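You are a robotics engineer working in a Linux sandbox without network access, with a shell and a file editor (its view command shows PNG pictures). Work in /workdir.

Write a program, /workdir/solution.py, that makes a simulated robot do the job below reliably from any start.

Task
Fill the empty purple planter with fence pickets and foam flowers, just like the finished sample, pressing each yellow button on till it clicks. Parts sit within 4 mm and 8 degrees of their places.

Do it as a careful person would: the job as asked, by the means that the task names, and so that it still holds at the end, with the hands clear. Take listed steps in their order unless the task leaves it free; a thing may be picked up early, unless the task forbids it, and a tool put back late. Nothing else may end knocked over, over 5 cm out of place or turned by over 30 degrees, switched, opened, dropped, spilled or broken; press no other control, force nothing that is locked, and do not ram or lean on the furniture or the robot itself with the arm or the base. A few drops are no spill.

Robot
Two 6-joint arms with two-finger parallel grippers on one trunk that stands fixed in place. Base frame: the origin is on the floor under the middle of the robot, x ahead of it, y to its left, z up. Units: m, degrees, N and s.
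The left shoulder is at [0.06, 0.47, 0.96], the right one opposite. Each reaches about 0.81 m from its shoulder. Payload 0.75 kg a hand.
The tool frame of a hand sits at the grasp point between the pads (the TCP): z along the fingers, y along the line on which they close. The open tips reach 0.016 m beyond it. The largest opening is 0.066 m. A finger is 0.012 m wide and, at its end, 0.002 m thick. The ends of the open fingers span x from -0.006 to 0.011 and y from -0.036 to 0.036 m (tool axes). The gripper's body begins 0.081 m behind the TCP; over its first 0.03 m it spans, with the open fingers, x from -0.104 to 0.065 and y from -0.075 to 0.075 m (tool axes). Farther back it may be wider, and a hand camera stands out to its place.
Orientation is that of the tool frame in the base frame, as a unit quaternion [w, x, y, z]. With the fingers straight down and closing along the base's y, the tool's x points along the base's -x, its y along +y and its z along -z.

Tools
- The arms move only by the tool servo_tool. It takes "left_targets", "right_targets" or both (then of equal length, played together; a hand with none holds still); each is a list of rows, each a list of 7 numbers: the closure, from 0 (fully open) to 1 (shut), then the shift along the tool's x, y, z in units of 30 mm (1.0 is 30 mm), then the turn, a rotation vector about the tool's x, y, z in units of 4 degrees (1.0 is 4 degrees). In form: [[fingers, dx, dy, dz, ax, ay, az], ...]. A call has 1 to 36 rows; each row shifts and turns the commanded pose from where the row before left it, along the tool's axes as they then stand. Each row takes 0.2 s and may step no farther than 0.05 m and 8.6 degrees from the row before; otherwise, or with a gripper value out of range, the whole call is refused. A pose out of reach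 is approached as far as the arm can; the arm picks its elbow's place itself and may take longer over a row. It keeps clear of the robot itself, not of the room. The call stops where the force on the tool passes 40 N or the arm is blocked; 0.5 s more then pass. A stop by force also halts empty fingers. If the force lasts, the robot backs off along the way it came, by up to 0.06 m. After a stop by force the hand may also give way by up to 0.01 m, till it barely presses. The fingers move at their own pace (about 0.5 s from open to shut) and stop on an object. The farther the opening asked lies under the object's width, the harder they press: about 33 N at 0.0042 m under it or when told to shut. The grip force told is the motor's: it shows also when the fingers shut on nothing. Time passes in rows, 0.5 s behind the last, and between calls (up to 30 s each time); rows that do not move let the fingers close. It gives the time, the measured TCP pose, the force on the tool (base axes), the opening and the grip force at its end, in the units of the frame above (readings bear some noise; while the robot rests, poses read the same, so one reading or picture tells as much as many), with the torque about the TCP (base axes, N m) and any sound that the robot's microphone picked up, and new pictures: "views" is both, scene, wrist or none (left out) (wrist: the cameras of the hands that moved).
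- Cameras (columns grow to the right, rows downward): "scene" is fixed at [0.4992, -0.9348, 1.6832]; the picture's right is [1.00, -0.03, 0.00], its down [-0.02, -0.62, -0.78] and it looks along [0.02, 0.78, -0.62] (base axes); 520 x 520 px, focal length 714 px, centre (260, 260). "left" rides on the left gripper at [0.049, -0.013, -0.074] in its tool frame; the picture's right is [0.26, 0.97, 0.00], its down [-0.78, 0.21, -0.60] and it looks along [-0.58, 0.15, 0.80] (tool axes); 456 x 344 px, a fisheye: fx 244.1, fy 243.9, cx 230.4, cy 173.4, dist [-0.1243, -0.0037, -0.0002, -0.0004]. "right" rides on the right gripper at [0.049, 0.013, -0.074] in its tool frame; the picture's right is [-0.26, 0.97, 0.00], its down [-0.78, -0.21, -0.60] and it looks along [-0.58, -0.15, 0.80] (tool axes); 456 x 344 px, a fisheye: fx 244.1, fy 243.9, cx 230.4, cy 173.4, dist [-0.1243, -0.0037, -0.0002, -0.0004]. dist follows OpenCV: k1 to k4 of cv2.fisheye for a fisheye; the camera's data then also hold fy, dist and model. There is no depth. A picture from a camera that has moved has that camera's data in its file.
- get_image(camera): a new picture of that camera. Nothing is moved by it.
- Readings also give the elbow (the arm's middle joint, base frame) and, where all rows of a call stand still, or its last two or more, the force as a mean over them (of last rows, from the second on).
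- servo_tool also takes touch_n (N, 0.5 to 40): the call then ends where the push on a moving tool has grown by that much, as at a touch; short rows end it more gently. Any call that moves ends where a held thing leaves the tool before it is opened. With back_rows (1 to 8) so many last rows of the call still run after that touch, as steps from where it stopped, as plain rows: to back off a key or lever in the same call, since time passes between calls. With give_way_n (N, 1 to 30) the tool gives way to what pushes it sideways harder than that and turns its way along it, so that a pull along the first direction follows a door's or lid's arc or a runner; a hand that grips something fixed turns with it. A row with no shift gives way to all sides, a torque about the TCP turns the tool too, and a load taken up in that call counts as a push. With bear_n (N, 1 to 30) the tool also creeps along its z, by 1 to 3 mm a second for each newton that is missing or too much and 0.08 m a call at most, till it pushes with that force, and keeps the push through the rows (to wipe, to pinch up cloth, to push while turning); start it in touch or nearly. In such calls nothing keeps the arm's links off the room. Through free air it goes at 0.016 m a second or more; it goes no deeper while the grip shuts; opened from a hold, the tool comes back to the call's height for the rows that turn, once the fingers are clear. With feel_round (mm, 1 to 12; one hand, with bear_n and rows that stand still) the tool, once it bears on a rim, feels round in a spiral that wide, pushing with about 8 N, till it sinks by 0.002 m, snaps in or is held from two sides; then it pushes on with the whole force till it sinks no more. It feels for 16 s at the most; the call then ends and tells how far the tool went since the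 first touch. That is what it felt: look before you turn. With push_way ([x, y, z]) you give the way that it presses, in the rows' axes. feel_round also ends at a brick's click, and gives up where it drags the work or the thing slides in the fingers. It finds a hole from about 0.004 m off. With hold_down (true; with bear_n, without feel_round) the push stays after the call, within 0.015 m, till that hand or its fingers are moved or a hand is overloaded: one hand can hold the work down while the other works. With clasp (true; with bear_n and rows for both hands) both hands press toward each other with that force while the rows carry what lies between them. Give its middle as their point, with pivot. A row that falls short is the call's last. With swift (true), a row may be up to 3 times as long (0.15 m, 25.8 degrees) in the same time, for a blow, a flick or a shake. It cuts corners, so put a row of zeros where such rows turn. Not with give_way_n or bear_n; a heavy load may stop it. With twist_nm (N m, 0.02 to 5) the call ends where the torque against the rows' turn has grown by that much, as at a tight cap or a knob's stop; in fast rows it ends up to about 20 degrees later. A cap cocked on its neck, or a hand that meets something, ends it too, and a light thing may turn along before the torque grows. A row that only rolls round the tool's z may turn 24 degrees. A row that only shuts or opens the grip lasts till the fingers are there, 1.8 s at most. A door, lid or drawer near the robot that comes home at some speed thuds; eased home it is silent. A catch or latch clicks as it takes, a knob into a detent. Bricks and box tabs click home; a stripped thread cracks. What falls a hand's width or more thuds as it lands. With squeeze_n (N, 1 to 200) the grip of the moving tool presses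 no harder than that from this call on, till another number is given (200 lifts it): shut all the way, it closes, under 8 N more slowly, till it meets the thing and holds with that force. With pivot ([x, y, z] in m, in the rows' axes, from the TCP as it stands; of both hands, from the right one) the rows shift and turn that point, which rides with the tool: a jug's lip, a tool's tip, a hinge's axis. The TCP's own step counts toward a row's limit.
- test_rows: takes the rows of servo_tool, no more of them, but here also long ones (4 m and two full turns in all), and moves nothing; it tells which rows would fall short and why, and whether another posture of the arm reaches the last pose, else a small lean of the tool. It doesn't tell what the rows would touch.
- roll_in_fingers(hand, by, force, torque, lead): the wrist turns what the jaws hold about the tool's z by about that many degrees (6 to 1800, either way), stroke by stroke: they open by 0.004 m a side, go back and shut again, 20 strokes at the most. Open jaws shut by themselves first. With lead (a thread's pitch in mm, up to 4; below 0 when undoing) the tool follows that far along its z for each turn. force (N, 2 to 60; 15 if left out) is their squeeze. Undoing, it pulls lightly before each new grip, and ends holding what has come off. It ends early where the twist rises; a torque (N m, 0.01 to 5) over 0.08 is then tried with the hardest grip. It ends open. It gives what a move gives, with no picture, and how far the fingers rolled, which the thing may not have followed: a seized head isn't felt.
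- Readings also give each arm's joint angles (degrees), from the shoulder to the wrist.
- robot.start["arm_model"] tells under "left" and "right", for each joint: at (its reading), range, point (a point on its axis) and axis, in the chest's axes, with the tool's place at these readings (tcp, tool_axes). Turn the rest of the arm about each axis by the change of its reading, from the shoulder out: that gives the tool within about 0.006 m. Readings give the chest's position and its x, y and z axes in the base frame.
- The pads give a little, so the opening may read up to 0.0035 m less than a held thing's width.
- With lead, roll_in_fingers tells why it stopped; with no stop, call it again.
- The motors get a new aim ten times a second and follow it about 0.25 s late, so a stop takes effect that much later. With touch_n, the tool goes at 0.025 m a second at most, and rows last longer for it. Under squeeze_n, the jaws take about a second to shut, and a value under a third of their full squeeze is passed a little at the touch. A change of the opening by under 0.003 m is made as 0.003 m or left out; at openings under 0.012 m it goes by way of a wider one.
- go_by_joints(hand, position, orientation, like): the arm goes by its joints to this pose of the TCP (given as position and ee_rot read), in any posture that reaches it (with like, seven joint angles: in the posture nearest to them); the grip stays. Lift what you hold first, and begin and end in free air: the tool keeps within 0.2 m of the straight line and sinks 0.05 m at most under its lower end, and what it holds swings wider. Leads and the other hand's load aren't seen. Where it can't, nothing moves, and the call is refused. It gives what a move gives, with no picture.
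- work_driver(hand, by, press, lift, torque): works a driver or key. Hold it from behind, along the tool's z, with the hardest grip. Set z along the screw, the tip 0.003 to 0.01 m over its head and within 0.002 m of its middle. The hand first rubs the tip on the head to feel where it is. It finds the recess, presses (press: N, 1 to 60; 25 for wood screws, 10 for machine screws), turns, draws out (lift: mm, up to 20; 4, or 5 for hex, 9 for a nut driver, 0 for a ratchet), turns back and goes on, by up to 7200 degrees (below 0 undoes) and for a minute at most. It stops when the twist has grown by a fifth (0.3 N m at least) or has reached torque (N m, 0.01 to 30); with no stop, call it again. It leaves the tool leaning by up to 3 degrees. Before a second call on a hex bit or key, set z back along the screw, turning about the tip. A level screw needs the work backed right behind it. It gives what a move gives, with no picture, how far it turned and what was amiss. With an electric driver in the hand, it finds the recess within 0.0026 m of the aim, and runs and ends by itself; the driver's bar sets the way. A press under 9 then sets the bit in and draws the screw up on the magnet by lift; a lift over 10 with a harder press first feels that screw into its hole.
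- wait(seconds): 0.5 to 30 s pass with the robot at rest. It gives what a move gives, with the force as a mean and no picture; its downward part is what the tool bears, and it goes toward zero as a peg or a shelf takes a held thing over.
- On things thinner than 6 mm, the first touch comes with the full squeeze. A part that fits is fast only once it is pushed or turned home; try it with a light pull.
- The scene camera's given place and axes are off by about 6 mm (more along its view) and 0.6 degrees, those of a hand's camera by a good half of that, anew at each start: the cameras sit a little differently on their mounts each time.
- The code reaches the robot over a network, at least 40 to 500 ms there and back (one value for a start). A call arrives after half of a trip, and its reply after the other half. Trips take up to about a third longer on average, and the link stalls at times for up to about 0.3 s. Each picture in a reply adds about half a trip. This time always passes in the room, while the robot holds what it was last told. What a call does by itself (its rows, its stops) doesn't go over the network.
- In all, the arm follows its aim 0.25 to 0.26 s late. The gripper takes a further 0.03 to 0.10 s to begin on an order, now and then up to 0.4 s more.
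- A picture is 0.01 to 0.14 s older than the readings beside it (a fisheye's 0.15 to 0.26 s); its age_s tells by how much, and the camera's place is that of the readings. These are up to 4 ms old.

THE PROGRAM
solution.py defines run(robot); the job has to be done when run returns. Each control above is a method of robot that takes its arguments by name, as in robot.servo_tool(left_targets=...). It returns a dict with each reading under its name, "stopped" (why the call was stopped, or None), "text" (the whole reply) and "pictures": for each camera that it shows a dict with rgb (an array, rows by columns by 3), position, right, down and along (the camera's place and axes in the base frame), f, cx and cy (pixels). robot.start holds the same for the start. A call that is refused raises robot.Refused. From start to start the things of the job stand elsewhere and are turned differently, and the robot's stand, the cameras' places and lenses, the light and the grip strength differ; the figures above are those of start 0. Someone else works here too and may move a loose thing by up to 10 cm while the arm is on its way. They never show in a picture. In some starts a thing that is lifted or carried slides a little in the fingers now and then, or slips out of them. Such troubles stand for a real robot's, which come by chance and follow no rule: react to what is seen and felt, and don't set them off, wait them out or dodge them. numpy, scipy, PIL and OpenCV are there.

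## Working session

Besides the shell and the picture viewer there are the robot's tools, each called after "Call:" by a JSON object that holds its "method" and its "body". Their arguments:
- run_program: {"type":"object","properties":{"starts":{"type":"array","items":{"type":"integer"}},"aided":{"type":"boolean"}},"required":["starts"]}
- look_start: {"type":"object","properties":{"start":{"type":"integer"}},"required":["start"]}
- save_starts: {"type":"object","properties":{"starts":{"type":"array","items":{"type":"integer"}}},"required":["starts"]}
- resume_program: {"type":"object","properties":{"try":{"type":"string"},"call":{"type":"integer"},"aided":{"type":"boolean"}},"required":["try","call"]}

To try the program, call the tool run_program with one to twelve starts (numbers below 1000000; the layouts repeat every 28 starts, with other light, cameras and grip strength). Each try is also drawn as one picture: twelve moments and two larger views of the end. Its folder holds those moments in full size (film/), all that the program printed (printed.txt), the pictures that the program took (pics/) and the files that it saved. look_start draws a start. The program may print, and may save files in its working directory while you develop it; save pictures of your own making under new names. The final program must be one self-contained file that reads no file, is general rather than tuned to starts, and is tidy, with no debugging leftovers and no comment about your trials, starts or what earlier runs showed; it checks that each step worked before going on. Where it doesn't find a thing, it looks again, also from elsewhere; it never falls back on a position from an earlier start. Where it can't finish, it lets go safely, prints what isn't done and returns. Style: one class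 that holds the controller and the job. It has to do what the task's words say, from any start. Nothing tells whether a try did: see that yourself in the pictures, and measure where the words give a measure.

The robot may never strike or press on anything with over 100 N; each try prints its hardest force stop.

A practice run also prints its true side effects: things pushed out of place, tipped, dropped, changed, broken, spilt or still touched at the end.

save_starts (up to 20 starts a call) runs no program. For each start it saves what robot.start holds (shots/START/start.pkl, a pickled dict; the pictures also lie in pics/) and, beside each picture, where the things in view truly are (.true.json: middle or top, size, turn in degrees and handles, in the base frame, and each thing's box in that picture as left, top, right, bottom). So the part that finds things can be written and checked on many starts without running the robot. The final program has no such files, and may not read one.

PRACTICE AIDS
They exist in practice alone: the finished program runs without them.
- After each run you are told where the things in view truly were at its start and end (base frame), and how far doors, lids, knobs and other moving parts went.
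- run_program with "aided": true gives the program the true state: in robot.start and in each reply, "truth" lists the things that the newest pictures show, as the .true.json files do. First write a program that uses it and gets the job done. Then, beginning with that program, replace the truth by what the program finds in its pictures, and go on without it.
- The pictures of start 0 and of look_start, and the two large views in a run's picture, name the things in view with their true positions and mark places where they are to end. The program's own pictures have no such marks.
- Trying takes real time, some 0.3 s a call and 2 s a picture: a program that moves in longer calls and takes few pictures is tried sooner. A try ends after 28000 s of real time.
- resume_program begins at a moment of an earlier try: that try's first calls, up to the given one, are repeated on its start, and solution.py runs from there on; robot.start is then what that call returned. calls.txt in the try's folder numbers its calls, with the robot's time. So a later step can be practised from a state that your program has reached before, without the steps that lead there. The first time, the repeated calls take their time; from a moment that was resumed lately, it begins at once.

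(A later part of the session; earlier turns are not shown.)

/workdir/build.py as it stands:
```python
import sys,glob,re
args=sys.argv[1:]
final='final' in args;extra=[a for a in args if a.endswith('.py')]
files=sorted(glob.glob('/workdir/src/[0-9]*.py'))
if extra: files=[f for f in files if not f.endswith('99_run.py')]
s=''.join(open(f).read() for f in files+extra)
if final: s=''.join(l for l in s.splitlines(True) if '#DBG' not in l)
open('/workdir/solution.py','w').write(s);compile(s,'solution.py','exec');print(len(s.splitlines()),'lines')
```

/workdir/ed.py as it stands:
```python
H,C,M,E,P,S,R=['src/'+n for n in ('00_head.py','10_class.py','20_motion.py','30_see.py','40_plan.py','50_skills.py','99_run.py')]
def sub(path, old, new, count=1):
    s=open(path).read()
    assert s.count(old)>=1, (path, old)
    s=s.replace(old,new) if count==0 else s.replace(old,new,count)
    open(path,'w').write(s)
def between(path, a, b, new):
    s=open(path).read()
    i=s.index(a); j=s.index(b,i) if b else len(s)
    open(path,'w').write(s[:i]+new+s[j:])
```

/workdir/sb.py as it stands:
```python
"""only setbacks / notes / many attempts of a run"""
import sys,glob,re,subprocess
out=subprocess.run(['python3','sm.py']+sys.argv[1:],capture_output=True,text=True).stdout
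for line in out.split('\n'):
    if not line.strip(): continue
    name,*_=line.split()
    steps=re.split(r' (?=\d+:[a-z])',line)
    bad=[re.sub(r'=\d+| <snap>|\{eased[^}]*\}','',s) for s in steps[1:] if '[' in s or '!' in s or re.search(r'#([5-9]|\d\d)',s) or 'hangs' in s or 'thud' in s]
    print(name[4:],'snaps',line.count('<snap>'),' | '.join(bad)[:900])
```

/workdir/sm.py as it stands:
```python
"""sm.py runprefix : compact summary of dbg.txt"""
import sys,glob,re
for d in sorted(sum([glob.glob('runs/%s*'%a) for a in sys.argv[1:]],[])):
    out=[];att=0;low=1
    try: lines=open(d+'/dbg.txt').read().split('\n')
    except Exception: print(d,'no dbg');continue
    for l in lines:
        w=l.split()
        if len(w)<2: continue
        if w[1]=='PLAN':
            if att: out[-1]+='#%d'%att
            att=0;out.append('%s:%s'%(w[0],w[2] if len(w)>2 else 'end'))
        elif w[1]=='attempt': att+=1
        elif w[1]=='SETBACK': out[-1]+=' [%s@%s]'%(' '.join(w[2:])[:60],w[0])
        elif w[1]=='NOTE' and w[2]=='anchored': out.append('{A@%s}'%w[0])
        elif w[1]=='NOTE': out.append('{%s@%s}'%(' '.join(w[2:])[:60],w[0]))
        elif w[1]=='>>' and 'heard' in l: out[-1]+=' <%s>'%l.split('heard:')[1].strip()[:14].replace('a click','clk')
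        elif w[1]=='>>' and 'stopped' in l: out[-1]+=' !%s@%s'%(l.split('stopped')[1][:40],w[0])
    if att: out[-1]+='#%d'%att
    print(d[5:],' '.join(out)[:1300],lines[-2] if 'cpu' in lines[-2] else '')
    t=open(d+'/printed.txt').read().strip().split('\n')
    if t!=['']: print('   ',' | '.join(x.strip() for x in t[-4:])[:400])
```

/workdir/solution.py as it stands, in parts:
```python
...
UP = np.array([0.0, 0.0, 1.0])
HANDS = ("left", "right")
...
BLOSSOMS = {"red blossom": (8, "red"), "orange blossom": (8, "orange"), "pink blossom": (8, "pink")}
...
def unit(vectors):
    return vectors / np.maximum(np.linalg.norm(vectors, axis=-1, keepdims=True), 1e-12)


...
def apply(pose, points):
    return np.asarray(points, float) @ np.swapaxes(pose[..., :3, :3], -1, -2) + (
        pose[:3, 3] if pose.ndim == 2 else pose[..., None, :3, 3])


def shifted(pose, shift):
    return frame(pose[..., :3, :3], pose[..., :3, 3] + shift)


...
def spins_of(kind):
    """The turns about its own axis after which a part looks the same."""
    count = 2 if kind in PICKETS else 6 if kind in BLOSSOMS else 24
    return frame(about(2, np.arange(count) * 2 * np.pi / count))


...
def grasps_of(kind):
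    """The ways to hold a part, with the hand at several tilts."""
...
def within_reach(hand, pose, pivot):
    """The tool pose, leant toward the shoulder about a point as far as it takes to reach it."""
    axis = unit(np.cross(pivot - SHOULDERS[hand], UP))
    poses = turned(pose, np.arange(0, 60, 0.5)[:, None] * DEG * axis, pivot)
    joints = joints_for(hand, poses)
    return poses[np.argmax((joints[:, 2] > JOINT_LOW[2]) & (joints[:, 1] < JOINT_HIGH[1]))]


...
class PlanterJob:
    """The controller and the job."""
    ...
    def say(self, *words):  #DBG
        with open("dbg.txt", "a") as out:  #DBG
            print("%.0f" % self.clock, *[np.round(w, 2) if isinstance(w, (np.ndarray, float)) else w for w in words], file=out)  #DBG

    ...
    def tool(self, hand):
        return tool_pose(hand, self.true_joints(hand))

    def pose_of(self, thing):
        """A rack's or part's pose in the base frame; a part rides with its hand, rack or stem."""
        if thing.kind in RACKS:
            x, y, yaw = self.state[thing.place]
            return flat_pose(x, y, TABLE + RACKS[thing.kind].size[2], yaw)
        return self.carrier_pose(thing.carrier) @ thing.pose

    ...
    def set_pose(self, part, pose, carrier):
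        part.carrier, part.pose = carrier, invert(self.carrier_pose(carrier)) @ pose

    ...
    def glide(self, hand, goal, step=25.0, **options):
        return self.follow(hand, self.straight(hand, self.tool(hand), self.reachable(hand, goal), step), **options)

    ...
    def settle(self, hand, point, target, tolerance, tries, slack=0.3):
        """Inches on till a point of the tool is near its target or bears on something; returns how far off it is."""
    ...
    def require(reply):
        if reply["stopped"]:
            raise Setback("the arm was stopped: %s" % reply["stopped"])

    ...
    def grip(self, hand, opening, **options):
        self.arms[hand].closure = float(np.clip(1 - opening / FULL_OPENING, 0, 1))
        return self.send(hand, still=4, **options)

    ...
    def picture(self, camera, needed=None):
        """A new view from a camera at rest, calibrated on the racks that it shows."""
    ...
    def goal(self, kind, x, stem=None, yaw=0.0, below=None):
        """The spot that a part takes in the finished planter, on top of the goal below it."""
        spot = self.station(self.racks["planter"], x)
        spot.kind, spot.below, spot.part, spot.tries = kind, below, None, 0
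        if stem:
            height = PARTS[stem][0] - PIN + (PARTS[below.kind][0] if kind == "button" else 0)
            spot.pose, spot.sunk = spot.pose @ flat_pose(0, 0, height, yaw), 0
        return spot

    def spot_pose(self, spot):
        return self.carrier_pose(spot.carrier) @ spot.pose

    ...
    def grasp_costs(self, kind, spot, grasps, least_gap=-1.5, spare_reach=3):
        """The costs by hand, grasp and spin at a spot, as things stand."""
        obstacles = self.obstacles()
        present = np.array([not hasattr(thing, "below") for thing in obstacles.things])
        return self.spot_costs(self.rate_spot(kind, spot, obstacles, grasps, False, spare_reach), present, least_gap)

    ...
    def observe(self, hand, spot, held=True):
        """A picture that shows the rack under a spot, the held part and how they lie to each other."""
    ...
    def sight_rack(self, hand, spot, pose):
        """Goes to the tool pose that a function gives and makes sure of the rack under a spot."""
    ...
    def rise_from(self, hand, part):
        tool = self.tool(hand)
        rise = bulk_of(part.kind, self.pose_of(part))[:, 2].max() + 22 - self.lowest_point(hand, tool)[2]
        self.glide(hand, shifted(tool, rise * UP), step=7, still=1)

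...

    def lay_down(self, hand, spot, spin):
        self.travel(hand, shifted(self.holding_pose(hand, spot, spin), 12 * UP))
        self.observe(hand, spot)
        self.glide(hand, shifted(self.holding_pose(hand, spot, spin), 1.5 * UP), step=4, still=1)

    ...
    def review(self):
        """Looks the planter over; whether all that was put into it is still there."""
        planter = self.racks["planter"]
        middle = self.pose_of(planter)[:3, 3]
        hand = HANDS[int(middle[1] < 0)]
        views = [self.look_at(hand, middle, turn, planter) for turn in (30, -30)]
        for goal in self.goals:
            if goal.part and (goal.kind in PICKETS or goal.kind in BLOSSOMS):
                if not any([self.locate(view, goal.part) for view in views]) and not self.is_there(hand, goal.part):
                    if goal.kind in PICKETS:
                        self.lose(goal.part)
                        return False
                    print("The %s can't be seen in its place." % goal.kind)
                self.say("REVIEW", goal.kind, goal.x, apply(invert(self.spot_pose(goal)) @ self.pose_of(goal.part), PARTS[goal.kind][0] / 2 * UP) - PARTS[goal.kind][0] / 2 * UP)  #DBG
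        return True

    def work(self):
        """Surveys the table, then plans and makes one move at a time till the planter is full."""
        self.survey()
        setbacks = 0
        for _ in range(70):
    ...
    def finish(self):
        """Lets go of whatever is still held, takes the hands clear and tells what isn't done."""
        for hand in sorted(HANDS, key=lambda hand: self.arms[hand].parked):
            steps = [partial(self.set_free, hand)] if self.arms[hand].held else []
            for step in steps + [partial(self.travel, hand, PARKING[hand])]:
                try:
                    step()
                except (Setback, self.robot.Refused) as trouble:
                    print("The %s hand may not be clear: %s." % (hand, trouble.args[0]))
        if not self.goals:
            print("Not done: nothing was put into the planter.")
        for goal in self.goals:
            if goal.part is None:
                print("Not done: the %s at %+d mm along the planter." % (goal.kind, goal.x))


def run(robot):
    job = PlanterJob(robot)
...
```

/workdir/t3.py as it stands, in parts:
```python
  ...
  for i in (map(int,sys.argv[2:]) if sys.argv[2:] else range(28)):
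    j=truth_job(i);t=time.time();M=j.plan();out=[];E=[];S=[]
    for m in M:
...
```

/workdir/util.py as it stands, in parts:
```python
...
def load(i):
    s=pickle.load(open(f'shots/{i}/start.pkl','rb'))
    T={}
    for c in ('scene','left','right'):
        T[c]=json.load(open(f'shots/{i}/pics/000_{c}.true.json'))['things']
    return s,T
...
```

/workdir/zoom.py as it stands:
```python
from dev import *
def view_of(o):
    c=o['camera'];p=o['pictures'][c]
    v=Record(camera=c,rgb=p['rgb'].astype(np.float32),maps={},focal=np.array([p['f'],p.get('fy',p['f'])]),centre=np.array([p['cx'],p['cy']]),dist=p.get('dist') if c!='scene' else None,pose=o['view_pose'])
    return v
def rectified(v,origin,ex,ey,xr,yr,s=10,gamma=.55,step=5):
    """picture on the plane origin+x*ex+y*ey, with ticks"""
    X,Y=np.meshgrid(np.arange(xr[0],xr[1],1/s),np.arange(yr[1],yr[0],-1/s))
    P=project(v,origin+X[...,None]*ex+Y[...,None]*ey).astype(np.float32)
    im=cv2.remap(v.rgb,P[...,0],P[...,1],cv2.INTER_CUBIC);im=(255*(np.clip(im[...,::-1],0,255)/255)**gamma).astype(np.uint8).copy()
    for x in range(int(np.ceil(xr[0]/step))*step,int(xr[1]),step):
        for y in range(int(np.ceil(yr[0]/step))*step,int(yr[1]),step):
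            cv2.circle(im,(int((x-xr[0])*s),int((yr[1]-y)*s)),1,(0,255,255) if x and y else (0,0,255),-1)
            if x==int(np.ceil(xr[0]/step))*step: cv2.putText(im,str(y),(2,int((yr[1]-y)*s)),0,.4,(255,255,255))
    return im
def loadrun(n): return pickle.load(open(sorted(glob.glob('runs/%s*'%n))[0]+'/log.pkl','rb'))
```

```bash
cd /workdir; python3 sb.py 050 | grep -v "^ack"; ls runs/050_start323; grep -n "REVIEW" runs/050_start323/dbg.txt runs/050_start320/dbg.txt | cut -c1-120; python3 - <<'E'
import pickle
L=pickle.load(open('/workdir/runs/050_start323/log.pkl','rb'))
for o in L[::-1]:
    if 'view_pose' in o:
        for t in o['truth'][:20]: print({k:v for k,v in t.items() if k not in('box','size')})
        break
E
```

```text
start312 snaps 3 632:rbl+55:L42/42 <thud stopped i> [the red blossom is not where it should be@670]
start313 snaps 3 650:spi+67:R48/20 [the short picket doesn't go in@1094]#25
start314 snaps 3 
start315 snaps 3 929:rbl+55:L42/42 <thud stopped i> [the red blossom is not where it should be@966]
start316 snaps 3 
start317 snaps 3 
start318 snaps 3 700:tpi-22:L56/20#7
start319 snaps 3 740:pbl-55:L25/42 [the pink blossom is not where it should be@761]
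start320 snaps 3 
start321 snaps 3 
start322 snaps 3 527:mst-55:L48/8 {hangs on@550}#1 | 1006:obl+0:L0/42 [the orange blossom is not where it should be@1015] | 1090:bbu+0:L36/17 <thud, thud sto> [the button is not where it should be@1120] {attitude 20 [0.65 0.52 0.89]@1158} {tip up 90.0 left 2 7 59.46@1158} {set free [391.62 -33.75 779.81] 56.0 57.78@1184} {attitude 18 [0.64 0.48 1. ]@1250} {tip up 90.0 right 0 8 22.51@1250} {set free [351.55 86.29 779.81] 56.0 0.01@1274} {attitude 0 [0.99 0.85 0.99]@1344}
start323 snaps 3 375:spi-67:R56/20 ! in row 1 (right hand): the held thing l@427 [the short picket is not where it should be@427]#1
calls.txt
dbg.txt
film
film.png
log.pkl
pics
printed.txt
solution.py
start.pkl
runs/050_start323/dbg.txt:919:883 REVIEW short picket -67.5 [-0.73 -0.68 -0.16]
runs/050_start323/dbg.txt:922:883 REVIEW tall picket -22.5 [-0.91  0.55 -0.21]
runs/050_start323/dbg.txt:925:883 REVIEW tall picket 22.5 [-0.63  0.65 -0.71]
runs/050_start323/dbg.txt:928:883 REVIEW short picket 67.5 [-0.42  0.13 -0.16]
runs/050_start323/dbg.txt:931:883 REVIEW pink blossom -55 [-2.05  0.66 -0.55]
runs/050_start323/dbg.txt:934:883 REVIEW orange blossom 0 [-5.15  3.96  0.39]
runs/050_start323/dbg.txt:937:883 REVIEW red blossom 55 [-1.66 -0.8  -0.54]
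runs/050_start320/dbg.txt:936:1095 REVIEW short picket -67.5 [ 0.11  0.1  -0.04]
runs/050_start320/dbg.txt:939:1095 REVIEW tall picket -22.5 [ 0.12 -1.54 -0.17]
runs/050_start320/dbg.txt:942:1095 REVIEW tall picket 22.5 [-0.65 -0.15  0.03]
runs/050_start320/dbg.txt:945:1095 REVIEW short picket 67.5 [-0.66  0.04 -0.2 ]
runs/050_start320/dbg.txt:948:1095 REVIEW pink blossom -55 [-0.03  0.34 -1.76]
runs/050_start320/dbg.txt:951:1095 REVIEW orange blossom 0 [-4.53  0.3  -0.79]
runs/050_start320/dbg.txt:954:1095 REVIEW red blossom 55 [-0.92 -1.06 -0.5 ]
{'name': 'doll planter', 'centre': [0.509, 0.032, 0.778], 'yaw': -74.0, 'tilt': 0, 'foot_top_z': [0.76, 0.796]}
{'name': 'short fence picket', 'centre': [0.513, 0.103, 0.822], 'yaw': -74.0, 'tilt': 2, 'foot_top_z': [0.772, 0.872]}
{'name': 'tall fence picket', 'centre': [0.539, 0.017, 0.834], 'yaw': -74.0, 'tilt': 0, 'foot_top_z': [0.772, 0.897]}
{'name': 'tall fence picket', 'centre': [0.527, 0.06, 0.834], 'yaw': -74.0, 'tilt': 0, 'foot_top_z': [0.772, 0.897]}
{'name': 'short fence picket', 'centre': [0.551, -0.027, 0.822], 'yaw': -75.0, 'tilt': 0, 'foot_top_z': [0.772, 0.872]}
{'name': 'medium flower stem', 'centre': [0.483, 0.082, 0.819], 'yaw': -29.0, 'tilt': 0, 'foot_top_z': [0.772, 0.867]}
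{'name': 'foam blossom', 'centre': [0.483, 0.082, 0.856], 'yaw': 45.0, 'tilt': 0, 'foot_top_z': [0.852, 0.86]}
{'name': 'tall flower stem', 'centre': [0.499, 0.03, 0.832], 'yaw': -106.0, 'tilt': 3, 'foot_top_z': [0.772, 0.892]}
{'name': 'foam blossom', 'centre': [0.501, 0.032, 0.881], 'yaw': -14.0, 'tilt': 3, 'foot_top_z': [0.876, 0.886]}
{'name': 'foam blossom', 'centre': [0.512, -0.025, 0.834], 'yaw': -75.0, 'tilt': 0, 'foot_top_z': [0.83, 0.838]}
{'name': 'flower button', 'centre': [0.502, 0.032, 0.891], 'yaw': 114.0, 'tilt': 3, 'foot_top_z': [0.885, 0.898]}
{'name': 'flower button', 'centre': [0.483, 0.082, 0.866], 'yaw': -25.0, 'tilt': 0, 'foot_top_z': [0.86, 0.872]}
{'name': 'flower button', 'centre': [0.512, -0.024, 0.844], 'yaw': -79.0, 'tilt': 0, 'foot_top_z': [0.838, 0.85]}
{'name': 'glue dish', 'centre': [0.62, 0.055, 0.771], 'yaw': -90.0, 'tilt': 0, 'foot_top_z': [0.76, 0.781]}
{'name': 'punch lever', 'centre': [0.667, 0.185, 0.847], 'moves': 'turns', 'axis': [0.0, -1.0, 0.0], 'pivot': [0.708, 0.185, 0.831], 'now': -0.0, 'shut_open': [0.0, 20.0]}
{'name': 'punch ram', 'centre': [0.64, 0.185, 0.794], 'moves': 'slides', 'axis': [0.0, 0.0, -1.0], 'now': 0.022, 'shut_open': [0.0, 0.022]}
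```

```bash
cd /workdir; cat > dv.py <<'E'
"""dv.py RUNS...: true lateral deviation of parts from their places at the end (mm-rounded truth), and the program's own review"""
import sys,glob,pickle,re,numpy as np
np.set_printoptions(precision=1,suppress=True,linewidth=200)
out=[]
for pat in sys.argv[1:]:
  for run in sorted(glob.glob('/workdir/runs/%s*'%pat)):
    try: L=pickle.load(open(run+'/log.pkl','rb'))
    except Exception: continue
    P=[o for o in L if 'view_pose' in o and o.get('truth')]
    best={};pl=None
    for o in P[-2:]:
        for t in o['truth']:
            if t['name']=='doll planter': pl=t
    if pl is None: continue
    a=np.radians(pl['yaw']);R=np.array([[np.cos(a),-np.sin(a)],[np.sin(a),np.cos(a)]]);c=np.array(pl['centre'][:2])*1e3
    for o in P[-2:]:
        for t in o['truth']:
            if not any(w in t['name'] for w in('picket','stem','blossom','button')): continue
            l=(np.array(t['centre'][:2])*1e3-c)@R
            if abs(l[0])>90 or abs(l[1])>35: continue
            xs,y=((-67.5,-22.5,22.5,67.5),24) if 'picket' in t['name'] else ((-55,0,55),-12)
            x=min(xs,key=lambda x:abs(x-l[0]))
            best[t['name'].split()[-1],x]=(l-(x,y),t['tilt'])
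    rv={}
    for l in open(run+'/dbg.txt'):
        m=re.match(r'\d+ REVIEW \w+ (blossom) (\S+) \[(.*)\]',l)
        if m: rv[float(m[2])]=np.array(m[3].split(),float)[:2]
    f=lambda k:np.linalg.norm(best[k][0]) if k in best else np.nan
    pk=max(f(k) for k in best if k[0]=='picket')
    row=[max(np.nan_to_num(f(('blossom',x))),np.nan_to_num(f(('button',x)))) for x in(-55,0,55)]
    out.append(row+[pk])
    if max(row+[pk])>2.7: print(run.split('/')[-1],'heads',np.array(row),'tilt',[best.get(('blossom',x),(0,-1))[1] for x in(-55,0,55)],'picket %.1f'%pk,'| true',best.get(('blossom',0),[0])[0],'seen',rv.get(0))
out=np.array(out);print(len(out),'tries; pct 50/90/100');print(np.percentile(out,[50,90,100],axis=0));print('over 4:',(out>4).sum(0),'over 3:',(out>3).sum(0))
E
python3 dv.py 040 041 042 048 050
```

```text
040_start260 heads [1.3 1.3 1.4] tilt [0, 0, 0] picket 2.8 | true [1.3 0.1] seen [0.3 0.2]
040_start262 heads [1.2 0.6 0.9] tilt [0, 0, 0] picket 2.7 | true [0.1 0.6] seen [1.2 1. ]
040_start264 heads [2.  4.5 1. ] tilt [0, 2, 0] picket 2.1 | true [-4. -1.] seen [-3.7 -0.6]
040_start266 heads [0.6 5.7 1.5] tilt [0, 3, 0] picket 2.5 | true [-4.5 -3.5] seen [-5.  -2.7]
040_start267 heads [0.9 4.8 2.6] tilt [0, 3, 3] picket 2.9 | true [-2.2  4.3] seen [-4.8  5.4]
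040_start280 heads [0.9 0.4 1.2] tilt [0, 0, 0] picket 2.8 | true [ 0.4 -0. ] seen [0.5 0.4]
041_start269 heads [5.5 0.5 0.7] tilt [3, 0, 0] picket 1.1 | true [ 0.5 -0.1] seen [ 1.4 -0.3]
041_start273 heads [0.3 0.6 1.2] tilt [0, 0, 0] picket 2.8 | true [-0.6  0. ] seen [-1.8  0.5]
042_start288 heads [0.8 0.7 2. ] tilt [0, 0, 0] picket 2.8 | true [-0.7 -0.1] seen [-0.9 -0.1]
042_start294 heads [0.9 1.2 2. ] tilt [0, 0, 0] picket 2.9 | true [ 0.2 -1.2] seen [-1.3 -1. ]
048_start303 heads [1.5 0.6 3.5] tilt [0, 0, 3] picket 0.5 | true [ 0.4 -0.4] seen [-0.5 -0.3]
048_start305 heads [0.6 5.4 0.4] tilt [0, 2, 0] picket 2.9 | true [3.7 2.9] seen [2.4 2.3]
048_start309 heads [1.3 4.6 0.6] tilt [0, 3, 0] picket 2.8 | true [-3.7 -2.8] seen [-3.4 -2.9]
050_start320 heads [1.  4.  1.4] tilt [0, 2, 0] picket 2.1 | true [-4.  0.] seen [-4.5  0.3]
050_start322 heads [0.8 1.2 3.7] tilt [0, 0, 4] picket 2.3 | true [-0.1 -1.2] seen [ 0.1 -0.4]
050_start323 heads [0.8 5.6 1. ] tilt [0, 3, 0] picket 1.2 | true [-2.2  4.3] seen [-5.2  4. ]
60 tries; pct 50/90/100
[[1.  1.2 1.2 2. ]
 [1.5 4.  2.  2.8]
 [5.5 5.7 3.7 2.9]]
over 4: [1 7 0 0] over 3: [1 7 2 0]
```

```bash
cd /workdir; cat > dv2.py <<'E'
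"""dv2.py run x : history of the flower at x"""
import sys,glob,pickle,re,numpy as np
np.set_printoptions(precision=1,suppress=True,linewidth=200)
run=glob.glob('/workdir/runs/%s*'%sys.argv[1])[0];X=float(sys.argv[2])
L=pickle.load(open(run+'/log.pkl','rb'));pl=None;prev=None;lines=[]
for n,o in enumerate(L):
    if 'view_pose' not in o:
        if 'snap' in o['text']: lines.append('%d t%.0f SNAP'%(n,o['t']))
        continue
    for t in o.get('truth',[]):
        if t['name']=='doll planter': pl=t
    if pl is None: continue
    a=np.radians(pl['yaw']);R=np.array([[np.cos(a),-np.sin(a)],[np.sin(a),np.cos(a)]]);c=np.array(pl['centre'][:2])*1e3
    s={}
    for t in o['truth']:
        if any(w in t['name'] for w in('stem','blossom','button')):
            l=(np.array(t['centre'][:2])*1e3-c)@R-(X,-12)
            if np.linalg.norm(l)<9 and t['centre'][2]<0.9: s[t['name'].split()[-1]]=(l.round(),int(t['centre'][2]*1e3),t['tilt'])
    k=s.get('blossom') or s.get('stem')
    if k and (prev is None or k[2]!=prev[2] or np.linalg.norm(k[0]-prev[0])>1.5 or abs(k[1]-prev[1])>1):
        lines.append('%d t%.0f %s op%.0f '%(n,o['t'],o['camera'][0],o.get(o['camera']+'_opening',0)*1e3)+' '.join('%s %s z%d tilt%d'%(a[:3],*b) for a,b in s.items()));prev=k
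print(run.split('/')[-1]);print('\n'.join(lines[-int((sys.argv+[7])[3]):]))
E
for a in "040_start264 0" "040_start266 0" "040_start267 0" "041_start269 -55" "048_start305 0" "048_start309 0" "050_start320 0" "050_start323 0" "048_start303 55" "050_start322 55"; do python3 dv2.py $a; done
```

```text
040_start264
126 t214 r op24 ste [-1.  0.] z832 tilt0
709 t954 SNAP
750 t999 SNAP
794 t1049 l op55 ste [-1.  0.] z832 tilt0 blo [-0.  0.] z881 tilt0
840 t1099 SNAP
842 t1100 l op16 ste [1. 0.] z832 tilt1 blo [2. 1.] z881 tilt1 but [2. 1.] z891 tilt1
846 t1106 l op30 ste [-2. -1.] z832 tilt2 blo [-4. -1.] z881 tilt2 but [-4. -2.] z891 tilt2
040_start266
641 t838 l op17 ste [ 0. -0.] z832 tilt0
911 t1167 SNAP
951 t1214 SNAP
997 t1265 l op55 ste [ 0. -0.] z832 tilt0 blo [-0. -1.] z881 tilt0
1036 t1314 SNAP
1038 t1316 l op16 ste [ 1. -0.] z832 tilt1 blo [ 1. -0.] z881 tilt1 but [1. 1.] z891 tilt0
1042 t1320 l op30 ste [-2. -2.] z832 tilt3 blo [-4. -3.] z881 tilt3 but [-4. -3.] z891 tilt3
040_start267
575 t870 SNAP
624 t936 l op55 ste [-0. -0.] z832 tilt0 blo [-0. -0.] z881 tilt0
649 t972 SNAP
691 t1036 r op16 ste [-0.  1.] z832 tilt1 blo [-1.  2.] z881 tilt1
702 t1047 SNAP
704 t1048 r op16 ste [-2.  2.] z832 tilt3 blo [-3.  6.] z881 tilt3 but [-3.  6.] z891 tilt2
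709 t1054 r op30 ste [-1.  2.] z832 tilt3 blo [-2.  4.] z881 tilt3 but [-2.  4.] z891 tilt3
041_start269
658 t799 r op33 ste [-0. -1.] z820 tilt1 blo [-1. -3.] z856 tilt1
697 t852 l op55 ste [ 0. -0.] z819 tilt0 blo [-0. -1.] z856 tilt0
850 t1158 r op16 ste [-0. -1.] z820 tilt2 blo [ 0. -4.] z856 tilt2 but [ 3. -4.] z880 tilt0
857 t1164 SNAP
859 t1165 r op16 ste [ 2. -2.] z823 tilt2 blo [ 2. -4.] z860 tilt2 but [ 2. -3.] z870 tilt0
864 t1170 r op30 ste [ 1. -3.] z820 tilt3 blo [ 2. -5.] z856 tilt3 but [ 2. -4.] z866 tilt3
973 t1345 SNAP
048_start305
555 t778 l op6 ste [-2.  1.] z849 tilt2
563 t790 l op24 ste [ 1. -0.] z832 tilt0
599 t834 l op55 ste [ 1. -0.] z832 tilt0 blo [ 1. -0.] z881 tilt0
631 t876 SNAP
677 t932 SNAP
679 t934 l op15 ste [2. 2.] z832 tilt2 blo [3. 3.] z881 tilt2 but [2. 3.] z891 tilt0
721 t990 SNAP
048_start309
489 t603 r op3 ste [1. 1.] z847 tilt0
497 t612 r op17 ste [-0. -0.] z832 tilt0
537 t664 l op54 ste [-0. -0.] z832 tilt0 blo [-0. -0.] z881 tilt0
565 t705 r op15 ste [ 1. -1.] z832 tilt1 blo [ 1. -2.] z881 tilt1
575 t713 r op15 ste [-0. -0.] z832 tilt0 blo [-0. -0.] z881 tilt0
606 t740 SNAP
608 t741 r op15 ste [-2. -1.] z832 tilt3 blo [-4. -4.] z881 tilt3 but [-4. -4.] z891 tilt2
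050_start320
315 t499 r op24 ste [1. 0.] z832 tilt0
612 t915 SNAP
648 t960 SNAP
692 t1017 l op55 ste [1. 0.] z832 tilt0 blo [1. 0.] z881 tilt0
743 t1081 SNAP
745 t1082 l op15 ste [2. 1.] z832 tilt2 blo [2. 2.] z881 tilt2 but [3. 2.] z891 tilt1
749 t1088 l op30 ste [-2. -1.] z832 tilt2 blo [-4.  0.] z881 tilt2 but [-4.  0.] z891 tilt2
050_start323
507 t657 r op17 ste [1. 0.] z832 tilt0
536 t692 SNAP
585 t750 l op55 ste [ 1. -1.] z832 tilt0 blo [ 1. -1.] z881 tilt0
619 t787 SNAP
688 t862 SNAP
690 t863 r op15 ste [-1.  2.] z833 tilt2 blo [-2.  3.] z882 tilt2 but [-1.  4.] z892 tilt1
694 t868 r op30 ste [-1.  2.] z832 tilt3 blo [-2.  4.] z881 tilt3 but [-2.  5.] z891 tilt3
048_start303
388 t536 l op55 ste [1. 0.] z809 tilt1 blo [-0. -1.] z834 tilt1
434 t594 l op7 ste [1. 0.] z808 tilt0 blo [1. 0.] z834 tilt0
518 t704 SNAP
606 t802 SNAP
644 t852 SNAP
646 t854 r op15 ste [-1.  2.] z811 tilt4 blo [-3.  2.] z836 tilt4 but [-4.  3.] z846 tilt2
651 t859 r op30 ste [-1.  1.] z809 tilt3 blo [-3.  1.] z834 tilt3 but [-3.  2.] z844 tilt3
050_start322
421 t648 l op55 ste [-0.  0.] z808 tilt0 blo [-1. -1.] z834 tilt0
639 t951 SNAP
675 t998 SNAP
677 t999 l op16 ste [-0.  1.] z808 tilt3 blo [0. 2.] z834 tilt3 but [0. 3.] z844 tilt1
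683 t1006 l op30 ste [1. 0.] z809 tilt0 blo [-0. -1.] z834 tilt0 but [ 1. -1.] z844 tilt0
757 t1126 l op66 ste [1. 1.] z809 tilt4 blo [2. 3.] z834 tilt4 but [2. 3.] z844 tilt4
891 t1390 SNAP
```

```bash
cd /workdir; cat > dv3.py <<'E'
exec(open('/workdir/dv.py').read().split("    f=lambda")[0].replace("out=[]","out=[];E=[]")+"""
    for x in(-55,0,55):
        if ('blossom',x) in best and x in rv: E.append((run.split('/')[-1],x,best['blossom',x][0],rv[x],best['blossom',x][1]))
""")
for X in(-55,0,55):
    e=np.array([r[3]-r[2] for r in E if r[1]==X]);print(X,len(e),'mean',e.mean(0),'sd',e.std(0),'max',abs(e).max(0))
    up=np.array([np.linalg.norm(r[3]) for r in E if r[1]==X and r[4]<=1]);print('  upright seen pct',np.percentile(up,[50,90,97,100]))
    print('  leaning seen',[(r[0][-3:],r[4],round(np.linalg.norm(r[2]),1),round(np.linalg.norm(r[3]),1)) for r in E if r[1]==X and r[4]>1])
E
python3 dv3.py 040 041 042 048 050 | sed 's/np.float64//g'; cat dev.py | head -40; ls *.py | tr '\n' ' '; sed -n 1,40p replay.py
```

```text
-55 60 mean [-0.2  0.2] sd [0.5 0.4] max [1.8 1. ]
  upright seen pct [0.6 1.1 1.5 2.2]
  leaning seen [('269', 3, (5.5), (5.0)), ('276', 180, (0.9), (0.2))]
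0 60 mean [-0.5  0.2] sd [1.  0.4] max [2.9 1.2]
  upright seen pct [0.9 1.8 1.9 2.6]
  leaning seen [('264', 2, (4.1), (3.7)), ('266', 3, (5.7), (5.7)), ('267', 3, (4.8), (7.3)), ('305', 2, (4.7), (3.4)), ('309', 3, (4.6), (4.5)), ('320', 2, (4.0), (4.5)), ('323', 3, (4.8), (6.5))]
55 60 mean [-0.4 -0. ] sd [0.7 0.6] max [2.3 1.6]
  upright seen pct [1.  1.9 2.  2.1]
  leaning seen [('267', 3, (2.2), (2.3)), ('303', 3, (3.3), (3.5)), ('322', 4, (3.7), (4.0))]
import glob,pickle,json,sys,os,time
import numpy as np,cv2,util
np.set_printoptions(precision=2,suppress=True,linewidth=200)
def source(extra=()):
    return ''.join(open(f).read() for f in sorted(glob.glob('/workdir/src/[0-9]*.py'))+list(extra))
open('/workdir/lib.py','w').write(source())
from lib import *
PlanterJob.say=lambda self,*w:print(*[np.round(x,2) if isinstance(x,(np.ndarray,float)) else x for x in w])
def draw(view,items,scale=2,gamma=.75,crop=None):
    """items: (kind,pose,sunk) or fit"""
    im=cv2.resize((255*(view.rgb[...,::-1]/255.)**gamma).astype(np.uint8),None,fx=scale,fy=scale,interpolation=cv2.INTER_CUBIC)
    def dot(p,c):
        x,y=np.round((p+.5)*scale-.5).astype(int)
        if 0<=x<im.shape[1] and 0<=y<im.shape[0]: cv2.circle(im,(int(x),int(y)),1 if scale>2 else 0,c,-1) if scale!=2 else cv2.rectangle(im,(int(x),int(y)),(int(x)+1,int(y)+1),c,-1)
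    for it in items:
        if isinstance(it,tuple):
            for p in project(view,edge_points(view,*it)[0]): dot(p,(0,255,255))
        elif hasattr(it,'dbg'):
            t,seen,m,e=it.dbg
            for p,s,k in zip(t,seen,m): dot(p,(0,255,0) if k else (0,0,255) if s else (255,0,255))
    if crop is not None:
        x0,y0,x1,y1=[int(max(0,c)*scale) for c in crop];im=im[y0:y1,x0:x1]
    return im
def job_at(start): return PlanterJob(Record(start=start))
an1.py an10.py an11.py an12.py an13.py an14.py an15.py an16.py an17.py an18.py an19.py an2.py an20.py an21.py an22.py an23.py an27.py an28.py an29.py an3.py an30.py an31.py an4.py an5.py an6.py an7.py an8.py an9.py b1.py b2.py b3.py b4.py b5.py b6.py b7.py b8.py build.py button_hook.py c1.py c2.py dev.py dr.py drop_hook.py dv.py dv2.py dv3.py ed.py ends.py ev.py f1.py f2.py f3.py final_043.py fn.py g1.py h1.py h2.py k1.py k2.py lib.py lint.py lj.py pics.py replay.py s1.py s2.py s3.py sb.py show.py sm.py solution.py t1.py t2.py t3.py t4.py t5.py t6.py tr.py util.py y1.py y2.py y3.py y4.py zoom.py from zoom import *
class Fake:
    class Refused(Exception): pass
    def __init__(s,run):
        d=sorted(glob.glob('runs/%s*'%run))[0];s.L=pickle.load(open(d+'/log.pkl','rb'));s.start=pickle.load(open(d+'/start.pkl','rb'));s.n=0
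    def next(s,pic):
        o=s.L[s.n];s.n+=1;assert ('view_pose' in o)==pic,(s.n,pic);return o
    def servo_tool(s,**k): return s.next(False)
    def get_image(s,**k): return s.next(True)
```

```bash
cd /workdir; cat > /tmp/e.py <<'E'
from ed import *
sub(P,"spot.kind, spot.below, spot.part, spot.tries = kind, below, None, 0","spot.kind, spot.below, spot.part, spot.tries, spot.nudges = kind, below, None, 0, 0")
sub(S,'''    def lay_down(self, hand, spot, spin):
''','''    def lean_of(self, goal):
        """How far to the side of its place the part in a goal is."""
        return (self.pose_of(goal.part) - self.spot_pose(goal))[:3, 3] * (1, 1, 0)

    def straighten(self, goal):
        """Stands a leaning flower up: the fingers close loosely around its button, at the place where that belongs."""
        blossom, lean = goal.below.part, self.lean_of(goal.below)
        grasps = [Record(**{**vars(option), "opening": 38}) for option in grasps_of("button")]
        tools = spins_of("button")[None] @ np.array([option.pose for option in grasps])[:, None]
        along = (self.spot_pose(goal) @ tools)[..., :3, 1] @ unit(lean)
        costs = self.grasp_costs("button", goal, grasps) + 30 * (1 - along ** 2)
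        side, option, turn = np.unravel_index(np.argmin(costs), costs.shape)
        hand, pad = HANDS[side], grasps[option].pad
        self.say("NOTE straighten", goal.x, lean, hand, option, along[option, turn], costs.min())  #DBG
        goal.nudges += 1
        if not np.isfinite(costs.min()):
            return

        def over(height):
            pose = shifted(self.spot_pose(goal) @ tools[option, turn], height * UP)
            return within_reach(hand, pose, apply(pose, pad))

        self.grip(hand, grasps[option].opening)
        self.sight_rack(hand, goal, lambda: over(22))
        self.settle(hand, pad, apply(over(20), pad), 1.2, 3)
        self.require(self.glide(hand, over(5), step=8, still=1))
        self.observe(hand, goal)
        if self.settle(hand, pad, apply(over(2), pad), 0.9, 8, slack=1) < 3:
            self.say("  cage", apply(self.tool(hand), pad) - apply(over(2), pad))  #DBG
            self.grip(hand, grasps[option].width + 3, squeeze_n=6)
            self.picture(hand)  #DBG HOOK
            self.grip(hand, grasps[option].opening)
            self.set_pose(blossom, shifted(self.pose_of(blossom), -lean), blossom.carrier)
        self.rise_from(hand, goal.part)

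    def lay_down(self, hand, spot, spin):
''')
sub(R,'''        """Looks the planter over; whether all that was put into it is still there."""''','''        """Looks the planter over; whether all that was put into it is still there and stands upright."""''')
sub(R,'''[0] / 2 * UP)  #DBG
        return True
''','''[0] / 2 * UP)  #DBG
        leaning = [goal for goal in self.goals if goal.kind == "button" and goal.part and goal.nudges < 5
                   and np.linalg.norm(self.lean_of(goal.below)) > 2.6]
        for goal in leaning:
            self.straighten(goal)
        return not leaning
''')
sub(R,'''(goal.kind, goal.x))
''','''(goal.kind, goal.x))
            elif goal.kind in BLOSSOMS and np.linalg.norm(self.lean_of(goal)) > 4:
                print("Not done: the flower with the %s leans." % goal.kind)
''')
E
PYTHONPATH=.:$PYTHONPATH python3 /tmp/e.py
cat > lean_hook.txt <<'E'


def run(robot):
    job = PlanterJob(robot)
    rng = np.random.default_rng(int(abs(robot.start["left_position"][0]) * 1e4))
    try:
        job.work()
        job.say("HOOK done")
        for k in range(6):
            buttons = [g for g in job.goals if g.kind == "button" and g.part]
            for g in buttons:
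                g.nudges = 0
            for goal in ([g for g in buttons if g.x == 0] + [g for g in buttons if g.x == (55, -55, 0)[k % 3] != 0]):
                a = rng.uniform(0, 2 * np.pi)
                d = np.array([np.cos(a), np.sin(a), 0])
                keep, job.lean_of = goal.pose, (lambda g: 1e-3 * job.spot_pose(goal)[:3, :3] @ d)
                goal.pose = shifted(keep, 7 * d)
                job.say("HOOK push", goal.x, d)
                try:
                    job.straighten(goal)
                finally:
                    goal.pose, goal.nudges = keep, 0
                    del job.lean_of
            job.say("HOOK review")
            for _ in range(8):
                if job.review():
                    break
            job.say("HOOK end")
    except Exception as trouble:
        traceback.print_exc()
    job.finish()
    pickle.dump(job.log, open("log.pkl", "wb"))
    pickle.dump(dict(robot.start), open("start.pkl", "wb"))
E
python3 build.py; cat lean_hook.txt >> solution.py; python3 -c "compile(open('solution.py').read(),'s','exec')"
```

```text
2407 lines
```

Call:
{"method": "run_program", "body": {"starts": [324,325,326,328], "aided": true}}

```text
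start 324: the program ran to its end; ended at 1753 s after 1063 calls; force stops 0; side effects: none; picture: runs/051_start324/film.png
truly, at the start (base frame, m): doll planter middle [0.449, 0.068, 0.778], turned -94.0 degrees; short fence picket middle [0.48, -0.167, 0.816], turned -89.0 degrees; tall fence picket middle [0.48, -0.212, 0.828], turned -89.0 degrees; tall fence picket middle [0.478, -0.077, 0.828], turned -89.0 degrees; short fence picket middle [0.48, -0.122, 0.816], turned -89.0 degrees; medium flower stem middle [0.441, -0.145, 0.81], turned -89.0 degrees; foam blossom middle [0.312, 0.06, 0.764], turned 180.0 degrees; tall flower stem middle [0.442, -0.2, 0.823], turned -89.0 degrees; foam blossom middle [0.308, 0.179, 0.764], turned -123.0 degrees; short flower stem middle [0.44, -0.09, 0.799], turned -89.0 degrees; foam blossom middle [0.469, 0.262, 0.764], turned -105.0 degrees; flower button middle [0.336, -0.135, 0.766], turned -57.0 degrees; flower button middle [0.361, 0.105, 0.766], turned 91.0 degrees; flower button middle [0.258, -0.03, 0.766], turned 4.0 degrees; stick holder middle [0.463, -0.144, 0.771], turned -89.0 degrees; sample planter middle [0.35, 0.354, 0.829], turned -85.0 degrees
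truly, at the end (base frame, m): doll planter middle [0.449, 0.068, 0.778], turned -95.0 degrees; short fence picket middle [0.468, -0.002, 0.822], turned -95.0 degrees; tall fence picket middle [0.476, 0.088, 0.834], turned -95.0 degrees; tall fence picket middle [0.468, 0.043, 0.834], turned -95.0 degrees; short fence picket middle [0.479, 0.133, 0.822], turned -95.0 degrees; medium flower stem middle [0.442, 0.123, 0.819], turned -51.0 degrees; foam blossom middle [0.441, 0.123, 0.856], turned -155.0 degrees; tall flower stem middle [0.436, 0.069, 0.832], turned -96.0 degrees; foam blossom middle [0.436, 0.069, 0.881], turned -157.0 degrees; foam blossom middle [0.432, 0.014, 0.834], turned -38.0 degrees; flower button middle [0.432, 0.014, 0.844], turned -137.0 degrees; flower button middle [0.441, 0.123, 0.866], turned 174.0 degrees; flower button middle [0.436, 0.069, 0.891], turned 92.0 degrees; sample planter middle [0.35, 0.354, 0.829], turned -85.0 degrees; foam strip middle [0.575, 0.41, 0.761], turned -87.0 degrees
truly, parts that move: glue gun trigger slides from 0 (shut) to 10 (open) mm: -0 at the start, -0 to -0 on the way, -0 at the end; punch lever turns from 0 (shut) to 20 (open) degrees: -0 at the start, -0 to -0 on the way, -0 at the end; punch catch drawer slides from 0 (shut) to 62 (open) mm: 0 at the start, 0 to 0 on the way, 0 at the end; punch ram slides from 0 (shut) to 22 (open) mm: 22 at the start, 22 to 22 on the way, 22 at the end; glue gun switch slides from 0 (shut) to 9 (open) mm: 0 at the start, 0 to 0 on the way, 0 at the end

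start 325: the program ran to its end; ended at 2262 s after 1495 calls; force stops 0; side effects: fb button on the floor; picture: runs/051_start325/film.png
truly, at the start (base frame, m): doll planter middle [0.481, 0.077, 0.778], turned 112.0 degrees; short fence picket middle [0.515, -0.192, 0.816], turned -89.0 degrees; tall fence picket middle [0.514, -0.237, 0.828], turned -89.0 degrees; tall fence picket middle [0.513, -0.102, 0.828], turned -89.0 degrees; short fence picket middle [0.514, -0.147, 0.816], turned -89.0 degrees; medium flower stem middle [0.475, -0.17, 0.81], turned -89.0 degrees; foam blossom middle [0.374, 0.094, 0.764], turned 88.0 degrees; tall flower stem middle [0.476, -0.225, 0.823], turned -89.0 degrees; foam blossom middle [0.342, 0.024, 0.764], turned 76.0 degrees; short flower stem middle [0.475, -0.115, 0.799], turned -89.0 degrees; foam blossom middle [0.339, 0.159, 0.764], turned 56.0 degrees; flower button middle [0.613, -0.255, 0.766], turned 127.0 degrees; flower button middle [0.32, -0.154, 0.766], turned -21.0 degrees; flower button middle [0.328, -0.233, 0.766], turned 31.0 degrees; stick holder middle [0.497, -0.17, 0.771], turned -89.0 degrees; sample planter middle [0.412, 0.349, 0.829], turned -117.0 degrees
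truly, at the end (base frame, m): doll planter middle [0.48, 0.077, 0.778], turned 113.0 degrees; short fence picket middle [0.431, 0.13, 0.822], turned -67.0 degrees; tall fence picket middle [0.467, 0.047, 0.834], turned -67.0 degrees; tall fence picket middle [0.449, 0.088, 0.834], turned -67.0 degrees; short fence picket middle [0.486, 0.007, 0.822], turned -67.0 degrees; medium flower stem middle [0.513, 0.031, 0.819], turned -22.0 degrees; foam blossom middle [0.513, 0.031, 0.856], turned 53.0 degrees; tall flower stem middle [0.491, 0.082, 0.832], turned 8.0 degrees; foam blossom middle [0.491, 0.082, 0.881], turned 113.0 degrees; short flower stem middle [0.48, 0.08, 0.802], turned -3.0 degrees; foam blossom middle [0.467, 0.133, 0.8], turned 107.0 degrees; flower button middle [0.491, 0.082, 0.891], turned 120.0 degrees; flower button middle [0.513, 0.031, 0.866], turned 59.0 degrees; sample planter middle [0.412, 0.349, 0.829], turned -117.0 degrees; foam strip middle [0.633, 0.47, 0.761], turned -95.0 degrees
truly, parts that move: glue gun trigger slides from 0 (shut) to 10 (open) mm: -0 at the start, -0 to -0 on the way, -0 at the end; punch lever turns from 0 (shut) to 20 (open) degrees: -0 at the start, -0 to -0 on the way, -0 at the end; punch catch drawer slides from 0 (shut) to 62 (open) mm: 0 at the start, 0 to 0 on the way, 0 at the end; punch ram slides from 0 (shut) to 22 (open) mm: 22 at the start, 22 to 22 on the way, 22 at the end; right desk drawer slides from 0 (shut) to 320 (open) mm: 0 at the start, 0 to 0 on the way, 0 at the end; glue gun switch slides from 0 (shut) to 9 (open) mm: 0 at the start, 0 to 0 on the way, 0 at the end
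Setback: the red blossom is not where it should be.
Traceback (most recent call last):
  File "solution.py", line 2357, in work
    self.stow(hand)
    ~~~~~~~~~^^^^^^
  File "solution.py", line 2254, in stow
    self.set_free(hand)
    ~~~~~~~~~~~~~^^^^^^
  File "solution.py", line 2276, in set_free
    self.travel(hand, shifted(pose, 10 * UP))
    ~~~~~~~~~~~^^^^^^^^^^^^^^^^^^^^^^^^^^^^^^
  File "solution.py", line 1199, in travel
    if not self.follow(hand, [*up[1:], up[-1], *across, *down[::-1]], still=2)["stopped"]:
           ~~~~~~~~~~~^^^^^^^^^^^^^^^^^^^^^^^^^^^^^^^^^^^^^^^^^^^^^^^^^^^^^^^^
  File "solution.py", line 1092, in follow
    reply = self.send(hand, commands, **options)
  File "solution.py", line 1044, in send
    raise self.lose(arm.held)
<run_path>.Setback: the button is not where it should be
Setback: the button is not where it should be.
Setback: the red blossom is not where it should be.
Setback: the red blossom is not where it should be.
Setback: the red blossom is not where it should be.
Setback: the red blossom is not where it should be.
Setback: the red blossom is not where it should be.
Setback: the button is not where it should be.
Not done: the red blossom at +55 mm along the planter.
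Not done: the button at +55 mm along the planter.

start 326: the program ran to its end; ended at 1261 s after 900 calls; force stops 0; side effects: none; picture: runs/051_start326/film.png
truly, at the start (base frame, m): doll planter middle [0.374, 0.153, 0.778], turned -178.0 degrees; short fence picket middle [0.482, -0.055, 0.816], turned -79.0 degrees; tall fence picket middle [0.489, -0.099, 0.828], turned -79.0 degrees; tall fence picket middle [0.464, 0.033, 0.828], turned -79.0 degrees; short fence picket middle [0.473, -0.011, 0.816], turned -79.0 degrees; medium flower stem middle [0.439, -0.04, 0.81], turned -79.0 degrees; foam blossom middle [0.333, -0.013, 0.764], turned 15.0 degrees; tall flower stem middle [0.45, -0.094, 0.823], turned -79.0 degrees; foam blossom middle [0.34, 0.246, 0.764], turned -109.0 degrees; short flower stem middle [0.429, 0.014, 0.799], turned -79.0 degrees; foam blossom middle [0.35, 0.339, 0.764], turned -77.0 degrees; flower button middle [0.273, 0.275, 0.766], turned 51.0 degrees; flower button middle [0.343, 0.08, 0.766], turned 157.0 degrees; flower button middle [0.271, 0.051, 0.766], turned -61.0 degrees; stick holder middle [0.461, -0.036, 0.771], turned -79.0 degrees; punch lever middle [0.617, 0.335, 0.847], turned to -0.0 degrees (shut 0.0, open 20.0)
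truly, at the end (base frame, m): doll planter middle [0.374, 0.153, 0.778], turned -179.0 degrees; short fence picket middle [0.443, 0.131, 0.822], turned 0.0 degrees; tall fence picket middle [0.353, 0.13, 0.834], turned 1.0 degrees; tall fence picket middle [0.397, 0.131, 0.834], turned -179.0 degrees; short fence picket middle [0.307, 0.126, 0.822], turned 1.0 degrees; foam blossom middle [0.428, 0.167, 0.856], turned -176.0 degrees; foam blossom middle [0.373, 0.166, 0.881], turned -59.0 degrees; foam blossom middle [0.318, 0.163, 0.834], turned -123.0 degrees; flower button middle [0.318, 0.162, 0.844], turned -41.0 degrees; flower button middle [0.373, 0.165, 0.891], turned 39.0 degrees; flower button middle [0.428, 0.167, 0.866], turned -115.0 degrees; sample planter middle [0.408, 0.495, 0.829], turned -72.0 degrees; foam strip middle [0.575, 0.51, 0.761], turned -87.0 degrees; foam strip middle [0.579, 0.565, 0.761], turned -91.0 degrees; punch lever middle [0.617, 0.335, 0.847], turned to -0.0 degrees (shut 0.0, open 20.0); punch ram middle [0.59, 0.335, 0.794], slid to 0.022 (shut 0.0, open 0.022)
truly, parts that move: punch lever turns from 0 (shut) to 20 (open) degrees: -0 at the start, -0 to -0 on the way, -0 at the end; glue gun trigger slides from 0 (shut) to 10 (open) mm: -0 at the start, -0 to -0 on the way, -0 at the end; punch catch drawer slides from 0 (shut) to 62 (open) mm: 0 at the start, 0 to 0 on the way, 0 at the end; punch ram slides from 0 (shut) to 22 (open) mm: 22 at the start, 22 to 22 on the way, 22 at the end; glue gun switch slides from 0 (shut) to 9 (open) mm: 0 at the start, 0 to 0 on the way, 0 at the end; right desk drawer slides from 0 (shut) to 320 (open) mm: 0 at the start, 0 to 0 on the way, 0 at the end

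start 328: the program ran to its end; ended at 1928 s after 1219 calls; force stops 0; side effects: none; picture: runs/051_start328/film.png
truly, at the start (base frame, m): doll planter middle [0.467, 0.081, 0.778], turned 88.0 degrees; short fence picket middle [0.483, -0.154, 0.816], turned -89.0 degrees; tall fence picket middle [0.483, -0.199, 0.828], turned -89.0 degrees; tall fence picket middle [0.481, -0.064, 0.828], turned -89.0 degrees; short fence picket middle [0.482, -0.109, 0.816], turned -89.0 degrees; medium flower stem middle [0.444, -0.132, 0.81], turned -89.0 degrees; foam blossom middle [0.339, -0.137, 0.764], turned -60.0 degrees; tall flower stem middle [0.445, -0.187, 0.823], turned -89.0 degrees; foam blossom middle [0.357, 0.278, 0.764], turned -154.0 degrees; short flower stem middle [0.443, -0.077, 0.799], turned -89.0 degrees; foam blossom middle [0.346, 0.165, 0.764], turned -108.0 degrees; flower button middle [0.303, -0.023, 0.766], turned 79.0 degrees; flower button middle [0.362, -0.06, 0.766], turned -39.0 degrees; flower button middle [0.273, 0.154, 0.766], turned 28.0 degrees; stick holder middle [0.466, -0.131, 0.771], turned -89.0 degrees; glue gun trigger middle [0.594, -0.063, 0.775], slid to -0.0 (shut 0.0, open 0.01)
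truly, at the end (base frame, m): doll planter middle [0.464, 0.08, 0.778], turned 87.0 degrees; short fence picket middle [0.436, 0.014, 0.822], turned -93.0 degrees; tall fence picket middle [0.44, 0.059, 0.834], turned -93.0 degrees; tall fence picket middle [0.442, 0.104, 0.834], turned -93.0 degrees; short fence picket middle [0.445, 0.148, 0.822], turned -93.0 degrees; medium flower stem middle [0.474, 0.025, 0.819], turned -34.0 degrees; foam blossom middle [0.473, 0.024, 0.856], turned 27.0 degrees; tall flower stem middle [0.476, 0.079, 0.832], turned -17.0 degrees; foam blossom middle [0.476, 0.079, 0.881], turned 148.0 degrees; foam blossom middle [0.479, 0.135, 0.834], turned -91.0 degrees; flower button middle [0.479, 0.134, 0.844], turned 138.0 degrees; flower button middle [0.474, 0.025, 0.866], turned -11.0 degrees; flower button middle [0.476, 0.079, 0.891], turned 104.0 degrees; sample planter middle [0.424, 0.415, 0.829], turned -90.0 degrees; foam strip middle [0.583, 0.52, 0.761], turned -95.0 degrees; foam strip middle [0.579, 0.465, 0.761], turned -91.0 degrees
truly, parts that move: glue gun trigger slides from 0 (shut) to 10 (open) mm: -0 at the start, -0 to -0 on the way, -0 at the end; punch lever turns from 0 (shut) to 20 (open) degrees: -0 at the start, -0 to -0 on the way, -0 at the end; punch ram slides from 0 (shut) to 22 (open) mm: 22 at the start, 22 to 22 on the way, 22 at the end; punch catch drawer slides from 0 (shut) to 62 (open) mm: 0 at the start, 0 to 0 on the way, 0 at the end; right desk drawer slides from 0 (shut) to 320 (open) mm: 0 at the start, 0 to 0 on the way, 0 at the end
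Setback: the red blossom is not where it should be.
```

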